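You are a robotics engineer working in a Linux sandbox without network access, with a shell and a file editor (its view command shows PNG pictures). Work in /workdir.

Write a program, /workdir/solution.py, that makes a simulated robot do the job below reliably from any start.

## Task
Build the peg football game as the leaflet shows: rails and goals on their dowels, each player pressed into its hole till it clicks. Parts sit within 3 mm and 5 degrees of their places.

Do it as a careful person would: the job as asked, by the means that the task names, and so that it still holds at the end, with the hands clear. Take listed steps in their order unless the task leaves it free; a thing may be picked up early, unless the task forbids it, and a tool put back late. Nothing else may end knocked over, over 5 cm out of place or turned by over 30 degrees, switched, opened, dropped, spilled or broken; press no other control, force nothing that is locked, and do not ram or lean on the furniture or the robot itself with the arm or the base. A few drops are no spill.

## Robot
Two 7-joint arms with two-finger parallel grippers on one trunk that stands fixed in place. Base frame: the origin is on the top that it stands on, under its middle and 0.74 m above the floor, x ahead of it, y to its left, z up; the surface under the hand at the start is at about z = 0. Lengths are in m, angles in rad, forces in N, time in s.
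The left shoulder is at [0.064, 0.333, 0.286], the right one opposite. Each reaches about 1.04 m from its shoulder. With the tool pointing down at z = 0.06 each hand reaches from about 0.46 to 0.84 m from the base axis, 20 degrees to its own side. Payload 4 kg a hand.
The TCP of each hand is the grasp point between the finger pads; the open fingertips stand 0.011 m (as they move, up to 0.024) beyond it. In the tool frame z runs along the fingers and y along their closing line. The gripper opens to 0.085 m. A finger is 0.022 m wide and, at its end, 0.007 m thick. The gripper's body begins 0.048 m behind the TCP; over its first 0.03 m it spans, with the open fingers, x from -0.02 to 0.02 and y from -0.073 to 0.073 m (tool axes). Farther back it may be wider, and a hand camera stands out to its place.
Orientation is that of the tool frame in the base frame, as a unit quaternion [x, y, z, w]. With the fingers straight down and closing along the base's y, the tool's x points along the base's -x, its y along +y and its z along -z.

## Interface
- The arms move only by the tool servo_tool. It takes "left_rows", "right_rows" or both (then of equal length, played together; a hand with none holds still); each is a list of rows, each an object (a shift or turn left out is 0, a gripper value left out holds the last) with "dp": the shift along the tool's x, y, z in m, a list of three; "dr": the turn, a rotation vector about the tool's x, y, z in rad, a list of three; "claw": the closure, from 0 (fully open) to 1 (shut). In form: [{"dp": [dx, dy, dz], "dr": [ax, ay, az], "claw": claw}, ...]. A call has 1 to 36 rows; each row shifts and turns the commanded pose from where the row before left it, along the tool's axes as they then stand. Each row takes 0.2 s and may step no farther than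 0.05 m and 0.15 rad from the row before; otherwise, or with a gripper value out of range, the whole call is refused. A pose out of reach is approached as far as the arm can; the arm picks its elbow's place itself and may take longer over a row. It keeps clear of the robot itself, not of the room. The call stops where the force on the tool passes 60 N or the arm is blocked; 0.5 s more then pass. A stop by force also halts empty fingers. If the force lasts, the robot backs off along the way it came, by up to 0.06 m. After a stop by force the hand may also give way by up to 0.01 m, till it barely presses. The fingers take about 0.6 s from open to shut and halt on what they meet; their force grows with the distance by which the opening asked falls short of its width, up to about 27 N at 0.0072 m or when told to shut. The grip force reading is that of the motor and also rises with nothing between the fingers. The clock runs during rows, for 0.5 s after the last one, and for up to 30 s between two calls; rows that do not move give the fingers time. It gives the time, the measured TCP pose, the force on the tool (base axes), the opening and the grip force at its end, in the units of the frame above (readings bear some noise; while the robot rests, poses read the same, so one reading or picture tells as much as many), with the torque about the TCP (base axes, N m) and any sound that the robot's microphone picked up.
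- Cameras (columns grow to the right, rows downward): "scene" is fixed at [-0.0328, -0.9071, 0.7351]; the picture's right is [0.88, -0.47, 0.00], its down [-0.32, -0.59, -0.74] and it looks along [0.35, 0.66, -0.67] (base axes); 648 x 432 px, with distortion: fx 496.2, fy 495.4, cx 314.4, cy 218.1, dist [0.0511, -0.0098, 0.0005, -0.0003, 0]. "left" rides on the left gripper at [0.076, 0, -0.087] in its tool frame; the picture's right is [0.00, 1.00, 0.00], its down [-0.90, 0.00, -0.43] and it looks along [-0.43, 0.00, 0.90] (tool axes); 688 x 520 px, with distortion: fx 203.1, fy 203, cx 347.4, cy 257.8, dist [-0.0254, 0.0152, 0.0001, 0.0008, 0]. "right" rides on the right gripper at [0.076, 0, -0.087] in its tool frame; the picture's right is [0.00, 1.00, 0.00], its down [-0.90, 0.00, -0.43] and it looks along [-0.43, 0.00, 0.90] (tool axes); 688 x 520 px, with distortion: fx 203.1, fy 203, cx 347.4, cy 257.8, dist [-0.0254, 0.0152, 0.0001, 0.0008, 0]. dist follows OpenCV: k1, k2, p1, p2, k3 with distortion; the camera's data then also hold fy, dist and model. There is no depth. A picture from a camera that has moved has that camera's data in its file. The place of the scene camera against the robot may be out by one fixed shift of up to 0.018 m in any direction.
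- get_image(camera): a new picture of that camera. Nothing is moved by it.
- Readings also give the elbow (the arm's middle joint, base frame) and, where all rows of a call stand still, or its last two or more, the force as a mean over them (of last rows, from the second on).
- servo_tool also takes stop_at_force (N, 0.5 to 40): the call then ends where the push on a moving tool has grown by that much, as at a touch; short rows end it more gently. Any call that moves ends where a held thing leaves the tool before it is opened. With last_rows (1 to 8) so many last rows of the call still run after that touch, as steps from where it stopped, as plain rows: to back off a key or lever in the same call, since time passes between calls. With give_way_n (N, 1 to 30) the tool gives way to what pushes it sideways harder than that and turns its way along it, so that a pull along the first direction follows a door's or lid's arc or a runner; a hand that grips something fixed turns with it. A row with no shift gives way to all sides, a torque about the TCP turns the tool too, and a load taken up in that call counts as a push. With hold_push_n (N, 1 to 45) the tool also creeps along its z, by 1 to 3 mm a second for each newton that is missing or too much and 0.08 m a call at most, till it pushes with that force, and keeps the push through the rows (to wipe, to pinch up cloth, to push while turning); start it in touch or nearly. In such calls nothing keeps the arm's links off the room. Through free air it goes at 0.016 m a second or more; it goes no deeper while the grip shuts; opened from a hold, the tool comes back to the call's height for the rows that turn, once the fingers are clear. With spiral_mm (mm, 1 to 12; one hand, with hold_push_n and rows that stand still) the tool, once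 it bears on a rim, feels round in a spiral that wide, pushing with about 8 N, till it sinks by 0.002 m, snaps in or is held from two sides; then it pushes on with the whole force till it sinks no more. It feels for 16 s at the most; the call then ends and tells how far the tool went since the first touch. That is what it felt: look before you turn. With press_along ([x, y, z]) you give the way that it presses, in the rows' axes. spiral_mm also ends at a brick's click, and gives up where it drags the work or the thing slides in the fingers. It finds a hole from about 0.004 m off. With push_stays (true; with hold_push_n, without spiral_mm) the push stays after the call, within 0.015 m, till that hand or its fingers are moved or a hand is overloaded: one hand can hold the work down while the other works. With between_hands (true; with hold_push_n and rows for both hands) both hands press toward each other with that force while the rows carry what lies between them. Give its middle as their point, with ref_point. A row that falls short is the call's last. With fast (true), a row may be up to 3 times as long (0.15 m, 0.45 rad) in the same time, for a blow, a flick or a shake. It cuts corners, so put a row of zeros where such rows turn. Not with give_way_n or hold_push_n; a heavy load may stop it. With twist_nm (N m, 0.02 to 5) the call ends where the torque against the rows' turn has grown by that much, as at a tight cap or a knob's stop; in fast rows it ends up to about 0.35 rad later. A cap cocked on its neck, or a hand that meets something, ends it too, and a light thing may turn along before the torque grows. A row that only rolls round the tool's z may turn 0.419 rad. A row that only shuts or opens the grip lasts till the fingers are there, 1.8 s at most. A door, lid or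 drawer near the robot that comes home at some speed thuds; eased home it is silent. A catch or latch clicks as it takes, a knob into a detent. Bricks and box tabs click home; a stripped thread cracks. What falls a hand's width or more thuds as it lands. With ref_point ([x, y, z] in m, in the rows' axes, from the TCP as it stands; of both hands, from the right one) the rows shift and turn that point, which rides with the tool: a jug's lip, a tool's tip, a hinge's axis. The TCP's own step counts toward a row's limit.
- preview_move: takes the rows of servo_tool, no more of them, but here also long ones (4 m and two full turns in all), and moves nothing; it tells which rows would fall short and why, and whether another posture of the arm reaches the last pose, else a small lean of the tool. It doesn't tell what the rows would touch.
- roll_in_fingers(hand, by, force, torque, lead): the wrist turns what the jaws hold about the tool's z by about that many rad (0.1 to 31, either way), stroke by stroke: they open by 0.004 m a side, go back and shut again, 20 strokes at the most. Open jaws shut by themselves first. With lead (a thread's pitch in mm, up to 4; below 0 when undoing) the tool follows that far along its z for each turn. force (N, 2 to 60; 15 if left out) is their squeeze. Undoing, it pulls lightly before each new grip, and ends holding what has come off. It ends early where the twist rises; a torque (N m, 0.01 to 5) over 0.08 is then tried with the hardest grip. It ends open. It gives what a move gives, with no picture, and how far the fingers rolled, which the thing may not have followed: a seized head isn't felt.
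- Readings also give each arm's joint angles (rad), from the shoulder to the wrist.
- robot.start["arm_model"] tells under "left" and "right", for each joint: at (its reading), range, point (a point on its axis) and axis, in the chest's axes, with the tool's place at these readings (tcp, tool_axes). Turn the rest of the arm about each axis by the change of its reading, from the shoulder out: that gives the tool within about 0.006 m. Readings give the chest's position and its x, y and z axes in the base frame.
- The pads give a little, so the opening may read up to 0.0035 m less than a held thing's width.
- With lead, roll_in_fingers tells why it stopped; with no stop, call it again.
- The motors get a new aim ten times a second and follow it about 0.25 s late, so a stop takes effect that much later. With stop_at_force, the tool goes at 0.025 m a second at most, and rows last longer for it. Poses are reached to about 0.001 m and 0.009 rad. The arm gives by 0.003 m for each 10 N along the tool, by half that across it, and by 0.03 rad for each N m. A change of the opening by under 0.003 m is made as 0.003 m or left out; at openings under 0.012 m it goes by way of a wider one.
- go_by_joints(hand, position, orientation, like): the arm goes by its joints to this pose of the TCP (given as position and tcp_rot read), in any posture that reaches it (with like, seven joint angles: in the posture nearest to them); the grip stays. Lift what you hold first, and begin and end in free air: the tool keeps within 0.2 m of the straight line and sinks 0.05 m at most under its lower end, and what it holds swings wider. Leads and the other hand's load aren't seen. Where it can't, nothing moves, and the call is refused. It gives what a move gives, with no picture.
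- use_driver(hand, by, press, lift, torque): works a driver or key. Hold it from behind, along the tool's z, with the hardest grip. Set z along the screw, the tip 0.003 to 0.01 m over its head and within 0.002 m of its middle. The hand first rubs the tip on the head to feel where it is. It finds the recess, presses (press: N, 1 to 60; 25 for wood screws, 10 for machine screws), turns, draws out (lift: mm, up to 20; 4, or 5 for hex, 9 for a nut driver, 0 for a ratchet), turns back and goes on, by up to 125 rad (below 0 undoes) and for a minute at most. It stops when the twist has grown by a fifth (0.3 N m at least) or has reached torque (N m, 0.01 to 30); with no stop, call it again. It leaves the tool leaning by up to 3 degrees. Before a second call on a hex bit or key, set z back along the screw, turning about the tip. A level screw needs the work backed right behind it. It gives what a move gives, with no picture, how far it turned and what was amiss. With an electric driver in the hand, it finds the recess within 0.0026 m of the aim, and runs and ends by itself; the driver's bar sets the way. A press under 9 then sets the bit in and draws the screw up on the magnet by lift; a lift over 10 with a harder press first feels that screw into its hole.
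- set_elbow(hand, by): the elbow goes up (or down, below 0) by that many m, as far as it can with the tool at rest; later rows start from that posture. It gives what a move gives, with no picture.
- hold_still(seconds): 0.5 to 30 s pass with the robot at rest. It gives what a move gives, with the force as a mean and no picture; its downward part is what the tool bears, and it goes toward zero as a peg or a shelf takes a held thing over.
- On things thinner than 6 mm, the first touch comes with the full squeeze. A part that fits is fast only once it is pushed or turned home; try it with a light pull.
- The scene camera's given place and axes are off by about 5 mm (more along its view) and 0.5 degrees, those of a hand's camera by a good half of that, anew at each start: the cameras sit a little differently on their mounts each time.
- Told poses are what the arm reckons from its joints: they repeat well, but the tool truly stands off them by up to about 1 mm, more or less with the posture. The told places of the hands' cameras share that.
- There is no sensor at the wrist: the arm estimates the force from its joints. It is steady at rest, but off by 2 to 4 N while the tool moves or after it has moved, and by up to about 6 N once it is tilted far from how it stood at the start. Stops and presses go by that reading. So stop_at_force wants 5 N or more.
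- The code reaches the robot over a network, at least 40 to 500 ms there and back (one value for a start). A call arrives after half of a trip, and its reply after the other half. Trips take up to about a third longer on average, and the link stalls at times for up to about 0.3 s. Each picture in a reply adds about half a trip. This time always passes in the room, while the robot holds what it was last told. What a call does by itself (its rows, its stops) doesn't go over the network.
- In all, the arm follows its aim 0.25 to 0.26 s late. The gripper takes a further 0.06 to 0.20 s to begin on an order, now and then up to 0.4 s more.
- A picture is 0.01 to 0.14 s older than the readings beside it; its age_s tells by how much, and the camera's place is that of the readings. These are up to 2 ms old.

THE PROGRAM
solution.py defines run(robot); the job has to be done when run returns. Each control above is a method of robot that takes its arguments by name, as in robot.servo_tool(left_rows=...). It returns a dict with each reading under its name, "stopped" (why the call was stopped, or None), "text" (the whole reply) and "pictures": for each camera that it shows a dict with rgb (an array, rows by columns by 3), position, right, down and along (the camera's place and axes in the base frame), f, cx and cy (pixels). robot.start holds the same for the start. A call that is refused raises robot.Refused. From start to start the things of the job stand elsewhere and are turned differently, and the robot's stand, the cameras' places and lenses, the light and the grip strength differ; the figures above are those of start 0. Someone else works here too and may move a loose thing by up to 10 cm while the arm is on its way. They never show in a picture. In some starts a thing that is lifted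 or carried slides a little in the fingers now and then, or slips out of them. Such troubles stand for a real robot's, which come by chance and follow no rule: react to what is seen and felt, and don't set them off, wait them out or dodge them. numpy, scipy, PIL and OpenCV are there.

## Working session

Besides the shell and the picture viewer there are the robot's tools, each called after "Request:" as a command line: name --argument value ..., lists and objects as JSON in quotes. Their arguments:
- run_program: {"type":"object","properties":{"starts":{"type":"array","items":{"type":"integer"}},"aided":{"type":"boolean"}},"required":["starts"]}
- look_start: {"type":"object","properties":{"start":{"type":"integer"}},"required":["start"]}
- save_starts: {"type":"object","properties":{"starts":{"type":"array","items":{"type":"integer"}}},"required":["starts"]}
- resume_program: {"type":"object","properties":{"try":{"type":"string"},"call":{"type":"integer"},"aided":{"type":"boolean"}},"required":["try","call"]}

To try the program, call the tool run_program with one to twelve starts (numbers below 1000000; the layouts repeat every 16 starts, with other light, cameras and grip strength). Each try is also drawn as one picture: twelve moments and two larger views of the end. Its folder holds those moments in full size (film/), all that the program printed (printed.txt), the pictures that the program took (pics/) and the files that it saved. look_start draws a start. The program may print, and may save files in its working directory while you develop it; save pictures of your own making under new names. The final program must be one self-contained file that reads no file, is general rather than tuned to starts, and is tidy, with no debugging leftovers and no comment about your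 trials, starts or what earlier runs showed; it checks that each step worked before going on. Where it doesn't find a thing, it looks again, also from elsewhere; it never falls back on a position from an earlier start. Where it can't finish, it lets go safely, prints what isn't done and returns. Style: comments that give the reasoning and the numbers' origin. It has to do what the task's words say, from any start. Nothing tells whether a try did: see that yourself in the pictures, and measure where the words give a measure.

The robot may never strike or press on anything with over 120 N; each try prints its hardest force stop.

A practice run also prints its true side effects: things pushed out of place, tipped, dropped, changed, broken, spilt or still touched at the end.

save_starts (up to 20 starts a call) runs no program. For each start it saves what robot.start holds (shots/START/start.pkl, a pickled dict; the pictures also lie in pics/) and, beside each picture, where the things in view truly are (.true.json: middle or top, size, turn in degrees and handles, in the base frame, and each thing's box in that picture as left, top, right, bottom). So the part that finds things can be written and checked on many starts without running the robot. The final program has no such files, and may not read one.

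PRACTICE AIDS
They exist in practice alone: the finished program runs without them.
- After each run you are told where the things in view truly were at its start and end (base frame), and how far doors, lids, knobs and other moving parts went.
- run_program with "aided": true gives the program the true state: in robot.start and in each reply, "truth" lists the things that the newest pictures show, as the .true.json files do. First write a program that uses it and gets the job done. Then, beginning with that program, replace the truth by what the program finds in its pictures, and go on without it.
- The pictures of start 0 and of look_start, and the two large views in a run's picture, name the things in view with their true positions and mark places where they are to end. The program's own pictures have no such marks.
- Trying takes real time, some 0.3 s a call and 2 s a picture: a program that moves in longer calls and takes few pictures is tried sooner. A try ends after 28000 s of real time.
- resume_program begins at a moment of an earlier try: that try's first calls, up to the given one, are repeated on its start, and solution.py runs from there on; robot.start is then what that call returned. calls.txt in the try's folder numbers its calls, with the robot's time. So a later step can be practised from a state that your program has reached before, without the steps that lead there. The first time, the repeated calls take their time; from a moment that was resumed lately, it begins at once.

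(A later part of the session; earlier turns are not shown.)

```bash
cd /workdir && cat src/g_scene.py
```

```text
# ------------------------------------------------------------------------------------------------
# What is known of the things on the table
# ------------------------------------------------------------------------------------------------
def calibrate(views, boards):
    """The camera's place on its mount, from the pitch's lines in pictures of several poses; also the
    board's pose and the lines' miss in pixels. The mount's spread is that of the data sheet."""
    marks = []
    for view, board in zip(views, boards):
        points = apply(board, PITCH.points)
        good, uv, n = find_lines(view, points, PITCH.along @ board[:3, :3].T, 2 * MM)
        good &= view.sees(points) & (np.abs(dot(view.project(points) - uv, n)) < 0.9)
        marks.append((view, PITCH.points[good], uv[good], n[good]))

    def board_at(x):
        return flat(boards[0][0, 3] + x[6], boards[0][1, 3] + x[7], BOARD_TOP + x[8], yaw_of(boards[0]) + x[9])

    def misses(x):
        mount = pose(x[:3], x[3:6])
        return np.concatenate([dot(view.project(apply(board_at(x), points), view.told @ mount) - uv, n)
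                               for view, points, uv, n in marks] + [x[:3] / 0.003, x[3:6] / 0.005, [x[8] / 0.0002]])

    best = least_squares(misses, np.zeros(10), loss="soft_l1", f_scale=0.3, x_scale=1e-3)
    note("mount", best.x[:3] / MM, np.degrees(best.x[3:6]), best.x[8] / MM, np.percentile(np.abs(best.fun), [50, 90]))  #DEV
    return pose(best.x[:3], best.x[3:6]), board_at(best.x), np.percentile(np.abs(best.fun), 90)


class Part:
    """A loose part and its pose when last seen. A stray one is not where and as it was laid out."""

    def __init__(self, shape, T):
        self.shape, self.T = shape, T
        self.stray = False
        self.faced = shape.sort != "goal"       # whether it is known which way round it stands
        self.grip = self.held = None            # in the hand: the grip, and its pose in the tool's frame

    @property
    def middle(self):
        return apply(self.T, self.shape.height / 2 * UP)

    @property
    def balls(self):
        return balls_of(self.shape, self.T)

    def shows(self, view, best):
        """Whether a fit in a picture is of this part. A rail that was pushed along itself still fits with
        its long edges, but not with its holes. Those of a fallen one may face sideways, or be lit from below."""
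        by_edges_alone = self.shape.sort != "rail" or self.stray
        return best.share > 0.6 and (by_edges_alone or has_holes(view, self.shape, best.T, if_hidden=True))

    def update(self, T, view):
        """Takes over a new measure, turned like the last one unless the picture shows a goal's net.
        Beyond 0.2 m a goal's posts are too few pixels wide to be sure."""
        turns = [0, np.pi] if self.shape.sort == "goal" else self.shape.turns
        self.T = max((T @ flat(0, 0, 0, turn) for turn in turns), key=lambda turned: turned[:3, 0] @ self.T[:3, 0])
        if self.shape.sort == "goal":
            turned, near = facing(view, self.T), norm(view.eye - T[:3, 3]) < 0.2
            if turned is not None and (near or not self.faced):
                self.T, self.faced = turned, near


class Place:
    """A place on the board, as a pose in the board's frame."""

    def __init__(self, shape, x, y, turn):
        self.shape, self.seat = shape, flat(x * MM, y * MM, 0, turn)
        self.name = f"the {shape.name} at ({x:g}, {y:g}) mm on the board"
        self.filled = False                     # a part has been put there
        self.clicked = False
        self.done = False                       # it is known to sit home


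class Scene:
    def __init__(self):
        self.board = None
        self.steps = [[Place(SHAPES[name], *spot) for spot in spots] for name, spots in STEPS]
        self.places = sum(self.steps, [])
        self.loose = []                         # the one seen longest ago first
        self.homes = []                         # shapes and poses of the parts as they were laid out
        self.trays = {}                         # measured only once a part has strayed
        self.tried = []                         # where parts were reached for, and with what grip

    def parts(self, shape):
        return [part for part in self.loose if part.shape is shape]

    def wanted(self, shape):
        return sum(place.shape is shape and not place.filled for place in self.places)

    def missing(self, shape):
        return self.wanted(shape) - len(self.parts(shape))

    def tries(self, part, grip=None):
        """How often a part was reached for where it lies now; with a grip, how often with its kind."""
        return sum(norm(middle - part.middle) < 0.01 and (grip is None or kind == grip.kind)
                   for middle, kind in self.tried)

    def sticks_in(self, part, place):
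        """Whether a part that counts as loose is so far in a place that it only wants pressing."""
        joints = apply(inv(self.board @ place.seat) @ part.T, part.shape.joints)
        deep = 0.7 * ENGAGE if part.shape.sort == "player" else 2 * MM
        return upright(part.T) and any(norm(off[:, :2]).max() < TOLERANCE and off[:, 2].max() < deep
                                       for off in (joints - part.shape.joints, joints[::-1] - part.shape.joints))

    def shows_seated(self, view, place):
        """Whether a picture shows a part on its place. The lines around an empty hole fit up to 0.4 of a
        player's contour; a part that is on only one of its dowels still fits with up to 0.6 of its own."""
        shape, seat = place.shape, self.board @ place.seat
        best = fit([view], shape, seat, (MM, MM, MM, 0, 0, 0.01))
        off = norm(apply(best.T, shape.joints) - apply(seat, shape.joints)).max()
        trace.append(f"{best.share:.2f}/{best.count}/{off / MM:.1f}")  #DEV
        return best.share > (0.55 if shape.sort == "player" else 0.65) and best.count > 30 and off < TOLERANCE / 2

    def add(self, shape, T, views):
        """Notes a part that was seen. With one too many, the oldest sighting is of a part that has moved."""
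        known = [part for part in self.parts(shape) if norm(part.T[:3, 3] - T[:3, 3]) < shape.apart]
        part = known[0] if known else Part(shape, T)
        for view in views:
            part.update(T, view)
        self.loose = [other for other in self.loose if other is not part] + [part]
        if self.missing(shape) < 0:
            self.loose.remove(self.parts(shape)[0])
        if not known and sum(home is shape for home, _ in self.homes) < self.wanted(shape):
            self.homes.append((shape, part.T))
        note("found", shape.name, T[:3, 3] / MM, round(np.degrees(yaw_of(part.T))), round(np.degrees(tilt_of(part.T)))) if not known else None  #DEV

    def take_stock(self, views, shapes):
        """Notes the loose parts that stand upright beside the board."""
        for shape in filter(self.wanted, shapes):
            for T in find_standing(views, shape):
                clear = all(spaces(balls_of(shape, T), part.balls).min() > -2 * MM for part in self.loose if part.stray)
                if clear and not over_block(self.board, BOARD_HALF + 0.01, T[:3, 3]):
                    self.add(shape, T, views)

    def things(self, sort):
        """Shapes and poses of the known parts of a sort, loose or seated."""
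        known = [(part.shape, part.T) for part in self.loose]
        known += [(place.shape, self.board @ place.seat) for place in self.places if place.filled]
        return [(shape, T) for shape, T in known if shape.sort == sort]

    def forget_moved(self, views, shapes):
        """Forgets the parts that two near pictures do not show where they were."""
        for part in [part for part in self.loose if part.shape in shapes]:
            fits = [(view, fit([view], part.shape, part.T, resting(part.shape, part.T, MM, MM), (2.5, 1.5)))
                    for view in views if norm(view.eye[:2] - part.middle[:2]) < 0.2]
            shown = [part.shows(view, best) for view, best in fits if best.count > 30]
            if len(shown) > 1 and not any(shown):
                note("forgot", part.shape.name, part.T[:3, 3] / MM, [round(best.share, 2) for _, best in fits])  #DEV
                self.loose.remove(part)

    def note_strays(self, views, shapes):
        """Notes the parts that lie in any way. The longest are looked for first, as a short rail would
        fit on them too. Returns the spots where something seems to lie that wants a closer look."""
        snapshot(self, views, shapes)  #DEV
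        self.forget_moved(views, shapes)
        hints = []
        for shape in sorted(shapes, key=lambda shape: -shape.lever):
            for _ in range(self.missing(shape)):
                best = find_fallen([view.without(self.things(shape.sort)) for view in views], shape, self.balls())
                note("fallen?", shape.name, *([round(best.share, 2), best.count, best.T[:3, 3] / MM, round(np.degrees(yaw_of(best.T))), round(np.degrees(tilt_of(best.T)))] if best else []))  #DEV
                if best is None or best.share < shape.sure:
                    hints += [best.T[:3, 3]] if best else []
                    break
                part = Part(shape, shape.right_way_up(best.T))
                # Overviews tell a height to 2 mm; it cannot lie lower than on the ground, unless its peg is in a hole.
                sunk = self.room().ground(part.balls[:, :3], -3 * MM) + part.balls[:, 3] - part.balls[:, 2]
                most = 0 if shape.sort == "player" and upright(part.T) else 3 * MM
                part.T, part.stray = shifted(part.T, np.clip(sunk.max(), 0, most) * UP), True
                for view in views:
                    part.update(part.T, view)
                self.loose.append(part)
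        return hints

    def note_trays(self, views):
        for colour in TRAYS:
            # The rails are nearly orange.
            tray = find_tray([view.without(self.things("rail")) for view in views], colour)
            if tray:
                self.trays[colour] = tray

    def balls(self, *but):
        """The parts, and the bare dowels of the places, as obstacles; but not those that are named."""
        balls = [part.balls for part in self.loose if part not in but]
        for place in self.places:
            seat = self.board @ place.seat
            if place.filled and place not in but:
                balls.append(balls_of(place.shape, seat))
            elif place.shape.sort != "player" and place not in but:
                balls.append(np.column_stack([apply(seat, place.shape.joints + 7 * MM * UP), [3 * MM] * 2]))
        return np.concatenate(balls)

    def rack(self):
        """The pose of the rack's top and its half sizes, from where the players stood; if all were seen."""
        spots = [T[:2, 3] / MM for shape, T in self.homes if shape.sort == "player"]
        if len(spots) < sum(place.shape.sort == "player" for place in self.places):
            return []
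        middle, size, degrees = cv2.minAreaRect(np.float32(spots))
        return [(flat(*np.array(middle) * MM, RACK_TOP, np.radians(degrees)), np.array(size) * MM / 2 + RACK_RIM)]

    def room(self, *but):
        # The stand is behind the board and the trays; what was dropped later tells nothing of it.
        edge = apply(self.board, corners([(np.append(-BOARD_HALF, 0), np.append(BOARD_HALF, 0))]))[:, 0].max()
        farthest = max([edge + 0.01] + [balls_of(*home)[:, 0].max() for home in self.homes])
        trays = list(self.trays.values())
        balls = np.concatenate([self.balls(*but)] + [rim_balls(*tray) for tray in trays])
        return Room([(self.board, BOARD_HALF)] + self.rack() + trays, balls, farthest)

    def stops(self, part):
        """Free and level poses in which to set a part down for a while. A player stands on its peg or lies,
        on the bare spots of the pitch; the others go on the emptied rack or where one was laid out."""
        shape, headings = part.shape, [flat(0, 0, 0, heading) for heading in np.radians(np.arange(0, 360, 30))]
        lying = pose((shape.height / 3, 0, shape.boxes[..., 0].max()), (0, -np.pi / 2, 0))
        if shape.sort == "player":
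            stances = [pose(ENGAGE * UP)] + [heading @ lying for heading in headings]
            stops = [self.board @ flat(x * MM, side * y * MM, 0) @ T for T in stances
                     for x, y in ((-125, 70), (0, 86), (125, 70)) for side in (-1, 1)]
        else:
            stances = [np.eye(4)]
            if shape.sort == "goal":
                stances += [lying, lying @ flat(0, 0, 0, np.pi), pose(shape.height * UP) @ DOWN]
            stops = [top @ flat(shift, shift, 0) @ heading @ T for top, _ in self.rack()
                     for shift in (0, 0.025, -0.025) for heading in headings for T in stances]
            stops += [T for home, T in self.homes if home is shape]
            stops = [T for T in stops if not over_block(self.board, BOARD_HALF + 0.02, balls_of(shape, T)[:, :3]).any()]
        others = self.balls(part)
        return [T for T in stops if spaces(balls_of(shape, T), others).min() > 12 * MM
                and not (upright(part.T) and norm(T[:2, 3] - part.T[:2, 3]) < 0.02)]


# ------------------------------------------------------------------------------------------------
# Ways for a part: to its place, or first to where it can be taken with another grip
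# ------------------------------------------------------------------------------------------------
DETOUR = 4.0                                    # cost of one more grip
PUSH_LEANS = np.radians([0, 15, -15, 30, -30])


class Way:
    """The pose to which a held part goes next, and the cost from there to the end. It is either put
    in a `place`, or set down, or taken over by a `taker`: the other hand, its grip and its way."""

    def __init__(self, cost, T, place=None, taker=None):
        self.cost, self.T, self.place, self.taker = cost, T, place, taker


def straight_ways(scene, arms, place):
    """For each hand and grip that can put a part in a place, the way there."""
    room, ways = scene.room(place, *[part for part in scene.parts(place.shape) if part.stray]), {}
    for arm, grip in itertools.product(arms, GRIPS[place.shape]):
        if grip.seats:
            (cost,), (seat,) = best_turns(arm, grip, room, place.shape, [scene.board @ place.seat])
            ways[arm, grip] = Way(cost, seat, place)
    return ways


def ways_by_stops(scene, arms, part, ways=None):
    """These ways and those that lead to them by up to three stops; without any, just the ways to an upright stop."""
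    stops, room = scene.stops(part), scene.room(part)
    if not stops:
        return {}
    table = {hold: best_turns(*hold, room, part.shape, stops) for hold in itertools.product(arms, GRIPS[part.shape])}
    if ways is None:
        return {hold: Way(costs[i], turned[i]) for hold, (costs, turned) in table.items()
                for i in [np.argmin(np.where(upright(turned), costs, np.inf))] if upright(turned[i])}
    ways = dict(ways)
    for _ in range(3):
        onward = np.min([np.where(grip.suits(turned), costs + grip.cost + ways[arm, grip].cost, np.inf)
                         for (arm, grip), (costs, turned) in table.items() if (arm, grip) in ways], 0)
        for hold, (costs, turned) in table.items():
            totals = costs + onward + DETOUR
            if hold not in ways or totals.min() < ways[hold].cost:
                ways[hold] = Way(totals.min(), turned[totals.argmin()])
    return ways


def ways_by_hand_over(arms, shape, ways):
    """For a rail on its side, which one hand alone cannot turn up: it is held between the shoulders,
    rolled by 45 degrees, so that the other hand comes in from the other side by as much. The hands
    are 44 mm thick; they keep 55 mm apart, with their cameras turned away from each other."""
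    found = {}
    for giver, taker in (arms, arms[::-1]):
        meeting = flat(0.36, 0, 0.17, 0 if giver.shoulder[1] > 0 else np.pi) @ pose(turn=(np.pi / 4, 0, 0))
        offers = [(way.cost + grip.cost + taker.strain(meeting @ turn @ grip.tool), turn @ grip.tool, grip, way)
                  for (arm, grip), way in ways.items() if arm is taker and grip.seats and way.cost < np.inf
                  for turn in (flat(0, 0, 0, turn) for turn in shape.turns)]
        for grip in GRIPS[shape]:
            fitting = [(cost, other, way, tool @ inv(other.tool)) for cost, tool, other, way in offers
                       for apart in [tool[0, 3] - grip.tool[0, 3]]
                       if abs(apart) > 54 * MM and apart * tool[0, 0] > 0 > apart * grip.tool[0, 0]
                       and apart * tool[0, 2] < 1e-6 and apart * grip.tool[0, 2] > -1e-6]
            if fitting and not grip.seats:
                cost, other, way, turn = min(fitting, key=lambda offer: offer[0])
                cost += giver.strain(meeting @ grip.tool) + DETOUR
                found[giver, grip] = Way(cost, meeting, taker=(taker, other, turn, way))
    return found


def pushes(part, room, yaw):
    """Ways to put the flat back of the shut fingers 14 mm behind a part, 4 mm over its underside, to
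    push it toward `yaw`. Beside a wall they have to keep off its middle line."""
    frame = flat(*part.middle[:2], 0, yaw)
    (x, y, z), radius = apply(inv(frame), part.balls[:, :3]).T, part.balls[:, 3]
    for aside in np.array([0, -4, 4, -8, 8]) * MM:
        rear = np.where(np.abs(y - aside) < FINGER_HALF + radius + 3 * MM, x - radius, np.inf)
        spot = frame @ pose((rear.min() - 21 * MM, aside, 0))
        spot[2, 3] = max((z - radius)[rear < rear.min() + 6 * MM].min(), room.ground(spot[:3, 3], 0)) + 4 * MM
        for heading, lean in itertools.product((-np.pi / 2, np.pi / 2), PUSH_LEANS):
            yield Push(part, spot @ flat(0, 0, 0, heading), lean, yaw, abs(aside) / (4 * MM), on_top=False)


def drags(part, yaw):
    """Ways to set the shut fingertips lengthwise on a part, as their rubber holds better than the ground.
    A goal would topple, and a player would roll unless it is drawn along itself."""
    sort = part.shape.sort
    along = part.T[:2, 0 if sort == "rail" else 2]
    heading = np.arctan2(along[1], along[0])
    if sort == "rail" or sort == "player" and abs(np.sin(heading - yaw)) < 0.3:
        low, high = part.shape.boxes[0 if sort == "rail" else 1]
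        top = apply(part.T, (low + high) / 2) + UP / np.abs(2 * part.T[2, :3] / (high - low)).max()
        for aside, turn, lean in itertools.product((0, -4 * MM, 4 * MM), (0, np.pi), PUSH_LEANS):
            spot = flat(*top, heading + turn) @ pose((-np.sign(lean) * FINGER_HALF, aside, 0))
            yield Push(part, spot, lean, yaw, 0.5 + abs(aside) / (2 * MM), on_top=True)


def shoves(scene, arms, part, ways):
    """For a part that lies too close to something for a grip: the pushes along its own axes and the
    board's that slide it to where one of the ways can begin. Each is a hand, a push and its way."""
    shape, room = part.shape, scene.room(part)

    def ground_and_space(T):
        space = beyond_boxes(apply(inv(T), room.balls[:, :3]), shape.boxes) - room.balls[:, 3]
        return room.ground(balls_of(shape, T)[:, :3], 3 * MM), space.min(initial=0)

    def slides_to(T, before=ground_and_space(part.T)):
        ground, space = ground_and_space(T)
        return np.abs(ground - before[0]).max() < TRAY_FLOOR + MM and space > before[1] - 2.5 * MM

    level_axis = max(part.T[:2, :3].T, key=norm)
    for yaw in np.add.outer([np.arctan2(*level_axis[::-1]), yaw_of(scene.board)], np.arange(4) * np.pi / 2).flat:
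        path = np.array([shifted(part.T, distance * flat(0, 0, 0, yaw)[:3, 0]) for distance in steps(0, 240, 5) * MM])
        poses = list(itertools.takewhile(slides_to, path[:-3]))[3::3]
        onward = np.min([best_turns(arm, grip, room, shape, poses, taking=True)[0] + grip.cost + way.cost
                         for (arm, grip), way in ways.items()], 0) if poses else [np.inf]
        if min(onward) == np.inf:
            continue
        for arm, push in itertools.product(arms, [*pushes(part, room, yaw), *drags(part, yaw)]):
            # From behind, the fingers go one step farther than the part, which they do not touch at first.
            first = 1 if push.on_top else 2
            ends = path[::3][:first + len(poses)]
            costs = np.maximum.accumulate(pose_costs(arm, room, ends @ push.tool, 0))[first:]
            costs += onward + np.arange(len(poses)) / 6
            yield arm, push, Way(costs.min() + DETOUR, ends[first + costs.argmin()])
```

```bash
cd /workdir && sed -n 1,360p src/h_job.py
```

```text
# ------------------------------------------------------------------------------------------------
# The job
# ------------------------------------------------------------------------------------------------
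ATTEMPTS = 10                                   # a fallen part may take three grips, and each may miss
POOR = 13.0                                     # more than standing a player up and seating it costs
TOLERANCE = 3 * MM                              # from the task


class Builder:
    def __init__(self, robot):
        self.robot = robot
        self.arms = [Arm(robot, "right"), Arm(robot, "left")]
        self.arm = None                         # the one at work; the other is parked
        self.scene = Scene()
        self.load = None                        # the part in the hand
        self.losses = []                        # shapes and spots of the parts that went missing
        self.sought = None                      # the shape of one that has not been looked for yet
        self.dropped = False
        self.vain = collections.Counter()       # searches of the whole table that found nothing
        self.board_lost = True
        self.first_views = [arm.view_of(robot.start["pictures"][arm.name]) for arm in self.arms]

    # ---- looking ----

    def use(self, arm):
        for other in self.arms:
            if other is not arm:
                other.park()
        self.arm = arm

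    def sweep(self):
        """Pictures of the whole table, from three directions about each shoulder."""
        for arm in sorted(self.arms, key=lambda a: a is not self.arm):
            for azimuth in np.array([0.0, -0.75, 0.75]) * np.sign(arm.shoulder[1]):
                self.use(arm)
                spot = arm.shoulder + (0.26 * np.cos(azimuth), 0.26 * np.sin(azimuth), -0.07)
                arm.travel(hand_at(spot, azimuth), gap=FULL_GAP)
                yield arm.look()

    def overviews(self, spot):
        """Pictures from 0.19 m over a spot, which then lies amid what the open fingers leave in
        sight, with a whole side rail around it. Up to three, from headings far apart."""
        headings, room = np.radians(np.arange(0, 360, 20)), self.scene.room()

        def options(arm):
            out = (spot - arm.shoulder) * (1, 1, 0)
            middle = (arm.shoulder + unit(out) * np.clip(norm(out), 0.22, 0.6)) * (1, 1, 0) + 0.19 * UP
            tools = np.array([hand_at(middle, heading) for heading in headings])
            costs = pose_costs(arm, room, tools, FULL_GAP) + 20 * norm((middle - spot)[:2])
            return np.median(costs) + 0.7 * (arm is not self.arm), arm, tools, costs

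        _, arm, tools, costs = min(map(options, self.arms), key=lambda option: option[0])
        self.calibrate(arm)
        costs += 0.1 * np.abs(wrap(headings - yaw_of(arm.tool @ DOWN)))
        taken = []
        for i in np.argsort(costs):
            apart = all(abs(wrap(headings[i] - heading)) > 1.6 for heading in taken)
            if costs[i] < IMPOSSIBLE and apart and arm.can_follow([tools[i]]):
                taken.append(headings[i])
                arm.travel(tools[i], gap=FULL_GAP)
                yield arm.look()

    def find_the_board(self):
        """In the first pictures, or later where it was; then all over the table."""
        near = self.first_views[::-1] if self.scene.board is None else self.overviews(self.scene.board[:3, 3])
        for view in itertools.chain(near, self.sweep()):
            board = find_board(view, BOARD_TOP)
            if board is not None:
                self.scene.board, self.board_lost = board, False
                return
        raise Trouble("the board is not to be seen")

    def board_in(self, view):
        """Measures the board anew; someone may have moved it."""
        board = fit_board(view, self.scene.board)
        if board is None and not self.load:
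            board = find_board(view, BOARD_TOP)
        if board is None:
            self.board_lost = True
            raise Trouble("the board is not where it was")
        self.scene.board = board
        return board

    def calibrate(self, arm):
        """Before an arm's first work: pictures of the board from three headings tell the camera's
        sideways place on the hand; two heights and the board's known level tell the rest."""
        self.use(arm)
        if arm.calibrated or self.board_lost:
            return
        views, boards = [], []
        middle = self.scene.board[:3, 3]
        out = unit((middle - arm.shoulder) * (1, 1, 0))
        azimuth = np.arctan2(out[1], out[0])
        for turn, along, height in ((1.6, 0.03, 0.15), (0, -0.03, 0.19), (0, 0, 0.1), (-1.6, 0.03, 0.15)):
            spot = middle + along * out + height * UP
            arm.travel(arm.raised(hand_at(spot, azimuth + turn), 0), gap=FULL_GAP)
            views.append(arm.look())
            boards.append(self.board_in(views[-1]))
        mount, board, miss = calibrate(views, boards)
        if miss > 0.8:
            raise Trouble("the board moved while it was measured")
        arm.mount, arm.calibrated, self.scene.board = mount, True, board

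    def leads(self, kin):
        """Spots at which parts of these kinds may be: where one went missing, where they were laid
        out, where pictures of the whole table seem to show some, and at last a grid all around."""
        scene = self.scene
        lost = [spot for shape, spot in self.losses[::-1] if shape in kin][:2]
        homes = [T[:3, 3] for shape, T in scene.homes if shape in kin]
        yield from lost
        if homes:
            yield np.mean(homes, 0)
        for view in () if lost else itertools.chain(self.first_views, self.sweep()):
            spots = [T[:3, 3] for shape in kin if scene.missing(shape) for T in sightings(view, shape)]
            spots = [spot for spot in spots if not over_block(scene.board, BOARD_HALF + 0.01, spot)]
            if spots:
                yield np.median(spots, 0)
        middle = (lost + homes + [scene.board[:3, 3]])[0]
        grid = [np.array([x, y, 0]) for x in (0.1, 0.3, 0.5) for y in steps(-0.7, 0.7, 0.2) if np.hypot(x, y) > 0.2]
        yield from sorted(grid, key=lambda spot: norm(spot - middle))[:10]

    def look_at(self, spot, kin):
        """Notes the parts of these kinds around a spot. Returns spots that want a closer look."""
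        scene, views = self.scene, []
        for view in self.overviews(spot):
            views.append(view)
            # A lying player can pass for a standing one, so after a fall the lying are sought first.
            if len(views) > 1 and not self.dropped:
                scene.take_stock(views, kin)
                if not any(map(scene.missing, kin)):
                    break
        if len(views) < 2:
            return []
        hints = scene.note_strays(views, kin) if self.losses and any(map(scene.missing, kin)) else []
        if any(map(scene.missing, kin)):
            scene.take_stock(views, kin)
        # A part that has moved may lie against a tray's rim.
        if self.losses:
            scene.note_trays(views)
        return [hint for hint in hints if norm((hint - spot)[:2]) > 0.06]

    def look_for(self, shape):
        """Looks until the loose parts of a kind are all known, and if it can, those that lie among them."""
        kin = [other for other in SHAPES.values() if other.sort == shape.sort]
        if self.vain[shape] >= 2 or not self.scene.missing(shape):
            return
        for spot in self.leads(kin):
            for hint in self.look_at(spot, kin)[:1]:
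                if self.scene.missing(shape):
                    self.look_at(hint, kin)
            if not self.scene.missing(shape):
                return
        self.vain[shape] += 1

    def miss(self, shape, spot):
        self.losses.append((shape, spot))
        self.sought = shape

    def lose(self, part, why):
        """Forgets where a part is; the next search begins where it was."""
        self.scene.loose.remove(part)
        self.miss(part.shape, part.middle)
        raise Trouble(f"the {part.shape.name} {why}")

    # ---- taking a part ----

    def options(self, parts, ways):
        """The best hands and grips that take one of these parts and have a way on; if all are poor, also
        the pushes that free one. What has been tried before on a part as it lies comes last."""
        scene, options = self.scene, []
        ways = {hold: way for hold, way in ways.items() if way.cost < np.inf}

        def offer(cost, arm, grip, part, T, way):
            cost += way.cost + grip.cost + 0.7 * (arm is not self.arm) + scene.tries(part) + 2 * scene.tries(part, grip)
            if cost < 2 * IMPOSSIBLE:
                options.append((cost, arm, grip, part, T, way))

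        for part in parts:
            room = scene.room(part)
            for (arm, grip), way in ways.items():
                (cost,), (T,) = best_turns(arm, grip, room, part.shape, [part.T], taking=True)
                offer(cost, arm, grip, part, T, way)
        if ways and all(option[0] > POOR for option in options):
            for part in [part for part in parts if not (part.shape.sort == "player" and upright(part.T))]:
                for arm, push, way in shoves(scene, self.arms, part, ways):
                    offer(0, arm, push, part, part.T, way)
        return sorted(options, key=lambda option: option[0])[:20]

    def plans(self, place):
        """Carries that help to fill a place: a stray part first, as it may lie in the way, unless it keeps
        failing; then one that was laid out; and if none can be gripped, a neighbour that bars it is moved."""
        scene = self.scene
        parts, straight = scene.parts(place.shape), straight_ways(scene, self.arms, place)
        strays = sorted((part for part in parts if part.stray), key=scene.tries)
        laid_out = [part for part in parts if not part.stray]
        if strays and scene.tries(strays[0]) >= 3:
            yield from self.options([part for part in laid_out if scene.tries(part) < 3], straight)
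        for part in strays:
            ways = ways_by_stops(scene, self.arms, part, straight)
            if part.shape.sort == "rail":
                ways.update(ways_by_hand_over(self.arms, part.shape, ways))
            yield from self.options([part], ways)
        yield from self.options(laid_out, straight)
        for other in list(scene.loose):
            if any(other is not part and spaces(other.balls, part.balls).min() < 0.04 for part in parts):
                yield from self.options([other], ways_by_stops(scene, self.arms, other))

    def choose(self, place):
        """The first plan that the robot can follow: the part, with its grip and turned to suit it, and its way."""
        for _, arm, grip, part, T, way in self.plans(place):
            self.use(arm)
            if arm.can_follow([T @ grip.tool, way.T @ grip.tool]):
                note("plan", place.name, arm.name, round(_, 2), T[:3, 3] / MM, "grip", grip.kind, grip.opening, "tilts", np.degrees([tilt_of(X @ grip.tool @ DOWN) for X in (T, way.T)]).round(), "headings", np.degrees([yaw_of(X @ grip.tool @ DOWN) for X in (T, way.T)]).round(), "to", "place" if way.place else ("hand" if way.taker else "stop", way.T[:3, 3] / MM, round(np.degrees(tilt_of(way.T)))))  #DEV
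                self.scene.tried.append((part.middle, grip.kind))
                part.T, part.grip = T, grip
                return part, way
        raise Trouble("no grip reaches both the part and its place" if self.scene.parts(place.shape)
                      else "no such part is to be seen")

    def look_from_above(self, tool):
        """A pose for a picture before a grip, best with the camera right over the work: with the
        picture from the grip itself, that gives two directions about 35 degrees apart."""
        arm, (heading, _) = self.arm, heading_and_tilt(tool)
        level = flat(tool[0, 3], tool[1, 3], max(CARRY_LEVEL, tool[2, 3] + 0.07), heading)
        shifts = ((-CAMERA_AHEAD, 0, 0), (-0.04, 0.06, 0), (-0.04, -0.06, 0), (0, 0.07, 0), (0, -0.07, 0), (0, 0, 0))
        poses = np.array([arm.raised(hand_at(apply(level, s), heading), 0) for s in shifts])
        costs = arm.strain(poses) + self.scene.room().crowding(poses, arm.gap) + 0.1 * np.arange(len(poses))
        costs += 15 * (poses[:, 2, 3] - CARRY_LEVEL) + 3 * ramp(norm(poses[:, :2, 3] - arm.shoulder[:2]), 0.2, 0.15)
        for i in np.argsort(costs):
            if arm.can_follow([poses[i]]):
                return poses[i]
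        raise Trouble("no pose to look at it is in reach")

    def confirm(self, part):
        """Looks whether a part and its neighbours still stand where they were, and measures them anew."""
        view, before = self.arm.look(), part.T
        best = seek_near(view, part.shape, part.T)
        note("confirm", (best.T[:3, 3] - part.T[:3, 3]) / MM, round(best.share, 2), best.count)  #DEV
        if not part.shows(view, best):
            self.lose(part, "is not where it was")
        part.update(best.T, view)
        if part.T[:3, 0] @ before[:3, 0] < 0:
            raise Trouble("the goal faces the other way")
        tool = part.T @ part.grip.tool
        for other in list(self.scene.loose):
            if other is not part and norm(other.balls[:, :2] - tool[:2, 3]).min() < 0.06:
                best = seek_near(view, other.shape, other.T)
                note("neighbour", other.shape.name, round(best.share, 2), best.count) if best.share < 0.6 else None  #DEV
                if best.share > 0.7 and best.count > 30:
                    other.update(best.T, view)
                elif best.share < 0.35 and best.count > 30 and self.scene.tries(part) == 1:
                    self.lose(other, "next to it is not where it was")
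        if self.scene.room(part).crowding(tool[None], part.grip.opening)[0] > IMPOSSIBLE:
            raise Trouble(f"the {part.shape.name} has too little room for this grip")
        return view

    def take(self, part):
        """Grips a part and lifts it. Someone may move it at any time, so it is looked at from above,
        just over its top and between the fingers."""
        arm, shape, grip = self.arm, part.shape, part.grip

        def hover():
            return part.T @ pose((shape.height + 6 * MM) * grip.up) @ grip.tool

        def refit(views, T, shift, rise, tilt=0.0):
            return fit(views, shape, T, resting(shape, T, shift * MM, rise * MM, tilt), (2.5, 1.5))

        arm.travel(self.look_from_above(part.T @ grip.tool), gap=grip.opening)
        views = [self.confirm(part)]
        arm.travel(hover(), level=0)
        views.append(self.confirm(part))
        if grip.seats and not part.faced:
            arm.travel(arm.raised(hand_at(part.T[:3, 3] + 0.086 * UP, yaw_of(hover() @ DOWN)), 0), level=0)
            self.confirm(part)
            arm.travel(hover(), level=0)
        # Two directions tell its height, and how a fallen one leans; if by under 2 mm, it lies level.
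        part.T = refit(views, part.T, 2, 2, 0.05 * part.stray).T
        note("refit", part.T[:3, 3] / MM, np.degrees(np.arccos(min(1, part.T[2, :3] @ grip.up))).round(1)) if part.stray else None  #DEV
        if norm((part.T[:3, :3] @ grip.up)[:2]) * shape.lever < 2 * MM:
            part.T = refit(views, levelled(part.T, grip.up), 1, 1).T
        arm.settle(hover(), np.zeros((1, 3)), 1.2 * MM)
        short = 0.0
        if arm.play([part.T @ grip.tool], step=0.005, stop_at_force=8):
            # Beside a fallen part, the fingertips may touch the ground just before they are there.
            short = max(arm.tool[2, 3] - (part.T @ grip.tool)[2, 3], 0) + 1.5 * MM
            note("short", short / MM)  #DEV
            if short > 4 * MM * part.stray:
                self.scene.tried.append((part.middle, grip.kind))
                self.lose(part, "cannot be reached: the fingers met something")
            arm.rise(1.5 * MM)
        view = arm.look()
        both = refit([views[0], view], part.T, 2, 1)
        close = fit([view], shape, both.T, resting(shape, both.T, MM, 0), (1.5,))
        note("both", (both.T[:3, 3] - part.T[:3, 3]) / MM, round(both.share, 2), round(close.share, 2), close.count, both.T[:3, 3] / MM, (close.T[:3, 3] - both.T[:3, 3]) / MM)  #DEV
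        if not part.shows(view, close):
            self.lose(part, "moved")
        part.T = close.T
        if not short:
            arm.settle(part.T @ grip.tool, np.zeros((1, 3)), 1.0 * MM)
        if not self.shut_on(arm, part, grip, part.T):
            self.lose(part, "is not between the fingers")
        self.scene.loose.remove(part)
        self.load = part
        arm.rise(0.016, step=0.005)
        if shape.sort == "rail":
            # A drooping rail would sweep over the board, so its hold is checked before it is carried.
            high = arm.raised(arm.aim, CARRY_LEVEL)
            arm.go([high, arm.raised(self.level(high), 0)])
            if not self.in_hand(arm.look()) and self.scene.tries(part) < 4:
                raise Trouble("the rail has sagged in the fingers")

    def shove(self, part, way):
        """Slides a part along with the shut fingers. It may roll or swerve, so it is looked for anew."""
        arm, move = self.arm, way.T[:3, 3] - part.T[:3, 3]
        arm.travel(self.look_from_above(part.T @ part.grip.tool), gap=28 * MM)
        self.confirm(part)
        start, on_top = part.T @ part.grip.tool, part.grip.on_top
        above = shifted(start, (0.008 if on_top else 0.03) * UP)
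        arm.travel(shifted(start, 0.03 * UP), level=0, gap=0)
        arm.settle(above, np.zeros((1, 3)), 1.2 * MM)
        if on_top:
            # The stop leaves the arm barely touching; 1.5 mm more make 5 N.
            ready = arm.push_down(0.013, 5) and not arm.play([shifted(arm.aim, -1.5 * MM * UP)])
        else:
            ready = not arm.play([start], step=0.005, stop_at_force=8)
        if ready:
            arm.play([shifted(arm.aim, move)], step=0.004, stop_at_force=8)
        note("shoved", (arm.tool[:3, 3] - start[:3, 3]) / MM, move / MM, arm.force)  #DEV
        part.T = shifted(part.T, (arm.tool[:3, 3] - start[:3, 3]) * (1, 1, 0))
        free = shifted(arm.aim, 4 * MM * (UP if on_top else -unit(move)))
        arm.play([free, shifted(free, 0.04 * UP)], step=0.01)
        self.lose(part, "had to be pushed to where it can be gripped")

    def shut_on(self, arm, part, grip, T):
        """Shuts the fingers on a part at the pose T, and tells whether they hold it, and not a tray's
        rim (3 mm) along with it; if not, they open again."""
        arm.set_gap(0)
        note("gripped", arm.gap / MM, arm.force, (inv(arm.tool) @ T)[:3, 3] / MM)  #DEV
        if not -PADS_GIVE < arm.gap - grip.width < 1.5 * MM:
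            arm.set_gap(grip.opening)
            return False
        # The closing fingers have centred the part and squared it to their pads.
        planned = inv(grip.tool)
        part.grip, part.held = grip, shifted(planned, (inv(arm.tool) @ T - planned)[:3, 3] * (1, 0, 1))
        return True

    def level(self, tool):
        """The tool's pose turned so that the held part hangs level."""
        return levelled(tool, self.load.held[:3, :3] @ self.load.grip.up)

    def in_hand(self, view):
        """Measures the held part in the tool's frame, and tells whether it is held well. It may have
        slid down the pads, and turned between them. One camera can hardly tell a player's slide from
        a shift toward the fingers' far side, nor see a rail's height and pitch; so small changes
        count as shifts, large ones as slides, and a rail is left to level itself on the dowels."""
        arm, part = self.arm, self.load
        shape, T = part.shape, arm.tool @ part.held
        if arm.gap < part.grip.width - PADS_GIVE:
```

```bash
cd /workdir && sed -n 360,700p src/h_job.py
```

```text
        if arm.gap < part.grip.width - PADS_GIVE:
            raise Trouble(f"the {shape.name} slipped out of the fingers")
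        if not part.grip.seats:
            return True
        if shape.sort == "rail":
            best = fit([view], shape, T, (0.2 * MM, 0.4 * MM, 3 * MM, 0, 0.03, 0.005), (2.5, 1.5))
            change = inv(T) @ best.T
            new = T @ flat(0, change[1, 3], 0, yaw_of(change))
            well = best.share > 0.5 and tilt_of(change) < 0.07
        else:
            shape, pads = HELD_GOAL if shape.sort == "goal" else shape, apply(inv(part.held), (0, 0, 0.012))
            poses = [T @ about(pads, pose(-slide * UP, (0, pitch, 0)))
                     for slide in steps(-1, 14, 1) * MM for pitch in np.radians(steps(-12, 12, 3))]
            best = seek([view], shape, poses, (0.4 * MM, 0.4 * MM, 3 * MM, 0.005, 0.03, 0.005), tries=6)
            if abs(best.T[2, 3] - T[2, 3]) < 1.3 * MM:
                same, other = (fit([view], shape, start, (MM, 0.4 * MM, 0.3 * MM, 0.005, 0.02, 0.005), (2, 1.5))
                               for start in (T, shifted(best.T, (T[2, 3] - best.T[2, 3]) * UP)))
                # The shares of like fits scatter by some 0.07; within that, the hold has not changed.
                best = other if other.share > same.share + 0.07 else same
            new, well = best.T, best.share > 0.6
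        change = inv(T) @ best.T  #DEV
        note("in hand", change[:3, 3] / MM, np.degrees(turn_of(change)), round(best.share, 2), best.count, arm.gap / MM, "" if well else "BAD")  #DEV
        if best.share > 0.6:
            part.held = inv(arm.tool) @ new
        return well

    def bring(self, goal, level=CARRY_LEVEL):
        """Travels with the held part."""
        arm, load = self.arm, balls_of(self.load.shape, self.load.held)[:, :3]
        way = self.scene.room().swerved(arm.route(arm.aim, goal, arm.roll, level)[0], load)
        arm.go([*arm.raised(way, 0), goal])

    def set_down(self, T):
        """Sets the held part down in a pose, by feel."""
        arm, part = self.arm, self.load
        self.bring(arm.raised(T @ inv(part.held), CARRY_LEVEL))
        self.in_hand(arm.look())
        tool = T @ inv(part.held)
        if not arm.play([shifted(tool, 0.014 * UP), shifted(tool, 3 * MM * UP)], step=0.004, stop_at_force=6):
            arm.push_down(8 * MM, 5)
        note("set down", (arm.tool[:3, 3] - tool[:3, 3]) / MM, arm.force)  #DEV
        if part.shape.sort == "player" and not part.stray and arm.tool[2, 3] > tool[2, 3] + ENGAGE / 2:
            arm.feel_for_hole()
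        arm.let_go(part.grip.opening)
        self.load, part.T = None, T
        self.scene.loose.append(part)
        arm.go([shifted(arm.aim, part.shape.height * UP)], step=0.01)

    def hand_over(self, way):
        """Passes the held rail to the other hand, and returns that hand's way."""
        giver, part = self.arm, self.load
        taker, grip, turn, onward = way.taker
        meeting, given = way.T @ inv(part.held), part.grip
        self.bring(self.level(meeting), level=meeting[2, 3])
        giver.go([meeting])
        T = giver.tool @ part.held @ turn
        far, near = (T @ pose(distance * UP) @ grip.tool for distance in (0.12, 0.035))
        taker.travel(far, level=far[2, 3], gap=40 * MM)
        try:
            taker.go([near])
            # It may have slid and turned between the giver's pads.
            pads = apply(inv(T) @ giver.tool, (0, 0, 0.012))
            poses = [T @ about(pads, flat(0, y, 0, yaw))
                     for y in steps(-10, 10, 1) * MM for yaw in steps(-0.15, 0.15, 0.015)]
            best = seek([taker.look()], part.shape, poses, (2 * MM, MM, MM, 0.01, 0.01, 0.01))
            note("offered", (inv(T) @ best.T)[:3, 3] / MM, np.degrees(turn_of(inv(T) @ best.T)), round(best.share, 2), best.count)  #DEV
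            if best.share < 0.55:
                raise Trouble("the rail is not where it was offered")
            taker.go([best.T @ pose(0.025 * UP) @ grip.tool])
            taker.lower(best.T @ grip.tool)
            if not self.shut_on(taker, part, grip, best.T):
                raise Trouble("the other hand did not get hold of the rail")
        except Trouble:
            taker.play([far])
            raise
        self.arm = taker
        stops = self.scene.stops(part) or [levelled(part.T, UP)]
        costs, turned = best_turns(taker, grip, self.scene.room(), part.shape, stops)
        part.T = turned[costs.argmin()]             # where it goes if it has to be put back
        giver.let_go(40 * MM)
        giver.go([shifted(giver.aim, 0.1 * way.T[:3, :3] @ given.up)], step=0.02)
        giver.park()
        taker.go([self.level(taker.aim)])
        return onward

    # ---- putting it in ----

    def put(self, place, seat):
        """Feels the held part onto its dowels or into its hole, pushes it down and lets go."""
        arm, part, shape = self.arm, self.load, place.shape
        player, side_rail = shape.sort == "player", shape.name == "side rail"

        def measure(shift=0.0):
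            view = arm.look()
            self.in_hand(view)
            return self.board_in(view) @ seat @ flat(shift, 0, 0) @ inv(part.held)

        # An end rail sits only 2.5 mm behind its goal, so it comes down 5 mm farther out.
        out = 5 * MM * unit(self.scene.board[:3, :3] @ seat[:3, 3]) * (shape.name == "end rail")
        # A side rail meets the end rails' tops before its dowels.
        left = shape.height if side_rail else ENGAGE
        self.bring(arm.raised(shifted(self.scene.board @ seat @ inv(part.held), out), CARRY_LEVEL))
        arm.lower(shifted(measure(), out + (left + 6 * MM) * UP))
        # It has just 0.5 mm of play at each end; if it catches there, it is tried a little along itself.
        shifts = iter(np.array([-1.1, 1.1, -2.2, 2.2]) * MM if side_rail else ())
        shift, misses, arm.clicked = 0.0, 0, False
        while True:
            home = measure(shift)
            arm.settle(shifted(home, (left + 4 * MM) * UP), apply(part.held, shape.joints))
            arm.push_down(left + 8 * MM, 6, 1.5 * MM)
            left = arm.tool[2, 3] - home[2, 3]
            note("stage 1", (arm.tool[:3, 3] - home[:3, 3]) / MM, arm.force, arm.clicked, arm.reply[arm.name + "_ft_torque"])  #DEV
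            # A peg sticks as soon as its chamfer is in; the dowels are a sliding fit.
            if left < (ENGAGE - 1.4 * MM if player else 3 * MM):
                break
            # It stops 10 mm up on a dowel's top, and 15 mm up on an end rail's.
            further = next(shifts, None) if left > ENGAGE + 2.5 * MM else None
            shift, misses = (shift / 2, misses + 1) if further is None else (further, misses)
            if misses >= 2 and further is None:
                arm.feel_for_hole()
                left = arm.tool[2, 3] - home[2, 3]
                note("after spiral", (arm.tool[:3, 3] - home[:3, 3]) / MM)  #DEV
                if left < (ENGAGE - 1.4 * MM if player else 7 * MM):
                    break
            if misses >= 4:
                raise Trouble(f"the {shape.name} does not go in")
            arm.rise(5 * MM)
        if player:
            arm.press_straight(home, 25, -1.5 * MM)      # the pads slip beyond about 20 N
        elif left > 1.5 * MM:
            arm.push_down(left + 6 * MM, 12)
            note("stage 2", (arm.tool[:3, 3] - home[:3, 3]) / MM, arm.force, arm.clicked)  #DEV
        arm.let_go(part.grip.opening)
        self.load, place.filled = None, True
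        place.done = place.clicked = player and arm.clicked

    def pressing_pose(self, place, spot):
        """The shut fingertips on a spot, with the hand that can get there. A leaning tool touches
        it with the tips' low edge."""
        options = [(heading, lean) for lean in LEANS for heading in np.radians(np.arange(0, 360, 15))]
        tools = [hand_at(spot, heading, lean)
                 @ pose((-np.sign(lean) * (FINGER_HALF - 0.5 * MM) * (abs(lean) > 0.2), 0, -tip_reach(0)))
                 for heading, lean in options]
        for arm in sorted(self.arms, key=lambda a: a is not self.arm):
            extra = [6 * lean ** 2 + 0.1 * abs(wrap(heading - yaw_of(arm.tool @ DOWN))) for heading, lean in options]
            costs = pose_costs(arm, self.scene.room(place), tools, 0) + extra
            for i in np.argsort(costs)[:60:4]:
                if costs[i] < IMPOSSIBLE:
                    self.use(arm)
                    if arm.can_follow([tools[i]]):
                        note("pressing pose", arm.name, np.degrees(options[i]), round(costs[i], 2))  #DEV
                        return tools[i]
        raise Trouble("no hand reaches its top")

    def lean_of(self, place):
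        """How far the head of a player that is not yet home stands beside its place."""
        view = self.arm.look()
        seat, leans = self.board_in(view) @ place.seat, np.radians(steps(-8, 8, 2))
        poses = [seat @ about(place.shape.joints[0], pose(z * UP, (a, b, 0)))
                 for z in steps(0, 10, 1) * MM for a in leans for b in leans]
        best = seek([view], place.shape, poses, (0.4 * MM, 0.4 * MM, 2 * MM, 0.04, 0.04, 0.005))
        note("seat", (inv(seat) @ best.T)[:3, 3] / MM, np.degrees(turn_of(inv(seat) @ best.T)), round(best.share, 2), best.count)  #DEV
        return (apply(best.T, place.shape.tops[0]) - apply(seat, place.shape.tops[0])) * (1, 1, 0) * (best.share > 0.6)

    def press(self, place, top):
        """Presses a part home with the shut fingertips, which take more force than the pads' friction.
        Returns how far its top then stands above where it should be."""
        loose_peg = place.shape.sort == "player" and not place.clicked
        # A player that leans is met where its head is, and drawn upright.
        off = self.lean_of(place) if loose_peg else np.zeros(3)
        home = self.pressing_pose(place, apply(self.scene.board @ place.seat, top))
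        arm = self.arm
        arm.go([arm.raised(arm.aim, 0.11)])
        arm.travel(shifted(home, off + 0.016 * UP), level=0.11, gap=0)
        arm.clicked = False
        if loose_peg:
            arm.settle(shifted(home, off + 0.012 * UP), np.zeros((1, 3)))
            arm.push_down(0.018, 6)
            arm.press_straight(pose(np.append(arm.tool[:2, 3] - off[:2], home[2, 3])), 45, -2 * TOLERANCE)
            place.clicked = arm.clicked
        else:
            arm.push_down(0.024, 15, 2 * MM)
        height = arm.tool[2, 3] - home[2, 3]
        note("pressed", (arm.tool[:3, 3] - home[:3, 3]) / MM, arm.force, arm.clicked)  #DEV
        arm.go([shifted(home, 0.02 * UP)])
        return height

    def secure(self, place):
        """Presses a part home and feels whether it sits. One that doesn't counts as loose again."""
        heights = [self.press(place, top) for top in place.shape.tops]
        player = place.shape.sort == "player"
        if min(heights) < -1.5 * TOLERANCE or max(heights) > TOLERANCE and not player:
            place.filled = place.clicked = False
            self.miss(place.shape, apply(self.scene.board, place.seat[:3, 3]))
            raise Trouble("it does not sit on its place")
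        # One that stands right down under the full push has clicked unheard, amid some other sound.
        place.clicked |= max(heights) < MM
        if player and not place.clicked:
            raise Trouble("it has not clicked yet")
        place.done = True

    # ---- the whole ----

    def recover(self):
        """Brings the hands and the knowledge of the scene in order after a step that went wrong."""
        arm, part = self.arm, self.load
        for other in self.arms:
            other.back_off()
        if part and arm.gap < part.grip.width - PADS_GIVE:
            note("DROPPED", part.shape.name, arm.tool[:3, 3] / MM)  #DEV
            self.load, self.dropped = None, True
            self.miss(part.shape, apply(arm.tool, part.held[:3, 3]))
            arm.go([arm.raised(arm.aim, CARRY_LEVEL)])
        elif part:
            self.use(arm)
            arm.rise(0.016, step=0.005)
            self.set_down(part.T)
        if arm and arm.wound_up:
            arm.park()
        if self.board_lost:
            self.find_the_board()
        if self.sought:
            shape, self.sought = self.sought, None
            self.look_for(shape)

    def attempt(self, name, action, *arguments):
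        """Runs an action from an orderly state; a trouble is printed and left to the next attempt."""
        try:
            self.recover()
            action(*arguments)
        except (Trouble, self.robot.Refused) as trouble:
            print(f"{name}: {trouble}")
            return False
        return True

    def carry(self, place):
        """Brings a part to a place, or one stop nearer to it."""
        if not self.scene.parts(place.shape):
            self.look_for(place.shape)
        part, way = self.choose(place)
        arm, board = self.arm, self.scene.board
        if way.taker:
            self.calibrate(way.taker[0])
        self.calibrate(arm)
        if isinstance(part.grip, Push):
            return self.shove(part, way)
        self.take(part)
        if way.taker:
            way = self.hand_over(way)
        if way.place:
            self.put(place, inv(board) @ way.T)
        else:
            part.stray = True
            self.set_down(way.T)

    def fill(self, place):
        # A part that slipped as it went in may have ended where it belongs.
        for part in self.scene.parts(place.shape):
            if self.scene.sticks_in(part, place):
                self.scene.loose.remove(part)
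                place.filled = True
        if not place.filled:
            self.carry(place)
        if place.filled and not place.done:
            self.secure(place)

    def fill_all(self, places):
        """A place that keeps failing waits till the others have had their turn."""
        for place in 2 * places:
            for _ in range(ATTEMPTS):
                if not place.done:
                    self.attempt(place.name, self.fill, place)
        return all(place.done for place in places)

    def inspect(self, places):
        """Looks over what is built, since a part that stands beside its dowels feels like one that sits.
        A part that no picture bears out is sought around its place; if it is not seen there, it is felt for."""
        scene = self.scene
        for view in self.overviews(scene.board[:3, 3]):
            self.board_in(view)
            places = [place for place in places if not scene.shows_seated(view, place)]
            note("inspect", *trace); trace.clear()  #DEV
            if not places:
                return
        for place in places:
            spot = apply(scene.board, place.seat[:3, 3])
            place.done = place.clicked = place.filled = False
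            self.losses.append((place.shape, spot))
            self.look_at(spot, [place.shape])
            place.filled = scene.missing(place.shape) > 0

    def build(self):
        """The leaflet's steps in their order. The next one begins only when all before it is whole."""
        places = []
        for step in self.scene.steps:
            places += step
            for looks in range(4):
                if not self.fill_all(places):
                    return
                if looks < 3 and self.attempt("the look over the game", self.inspect, places):
                    if all(place.done for place in places):
                        break

    def finish(self):
        """Puts back what the hand still holds, or else lowers it where it is; takes both hands away."""
        for _ in range(3):
            try:
                if self.load:
                    self.recover()
                for arm in self.arms:
                    arm.back_off()
                    arm.park()
                return
            except (Trouble, self.robot.Refused) as trouble:
                print(trouble)
                if self.load:
                    self.arm.push_down(self.arm.tool[2, 3], 6, 4 * MM)
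                    self.arm.set_gap(self.load.grip.opening)
                    self.load = None


def run(robot):
    robot = Log(robot)  #DEV
    builder = Builder(robot)
    hook(builder); nudging(builder)  #DEV
    try:
        for shape in reversed(SHAPES.values()):
            builder.attempt(f"the {shape.name}s", builder.look_for, shape)
        builder.build()
    finally:
        builder.finish()
        robot.save()  #DEV
    undone = [place.name for place in builder.scene.places if not place.done]
    print("Not done: " + "; ".join(undone) if undone else "The game is built.")
```

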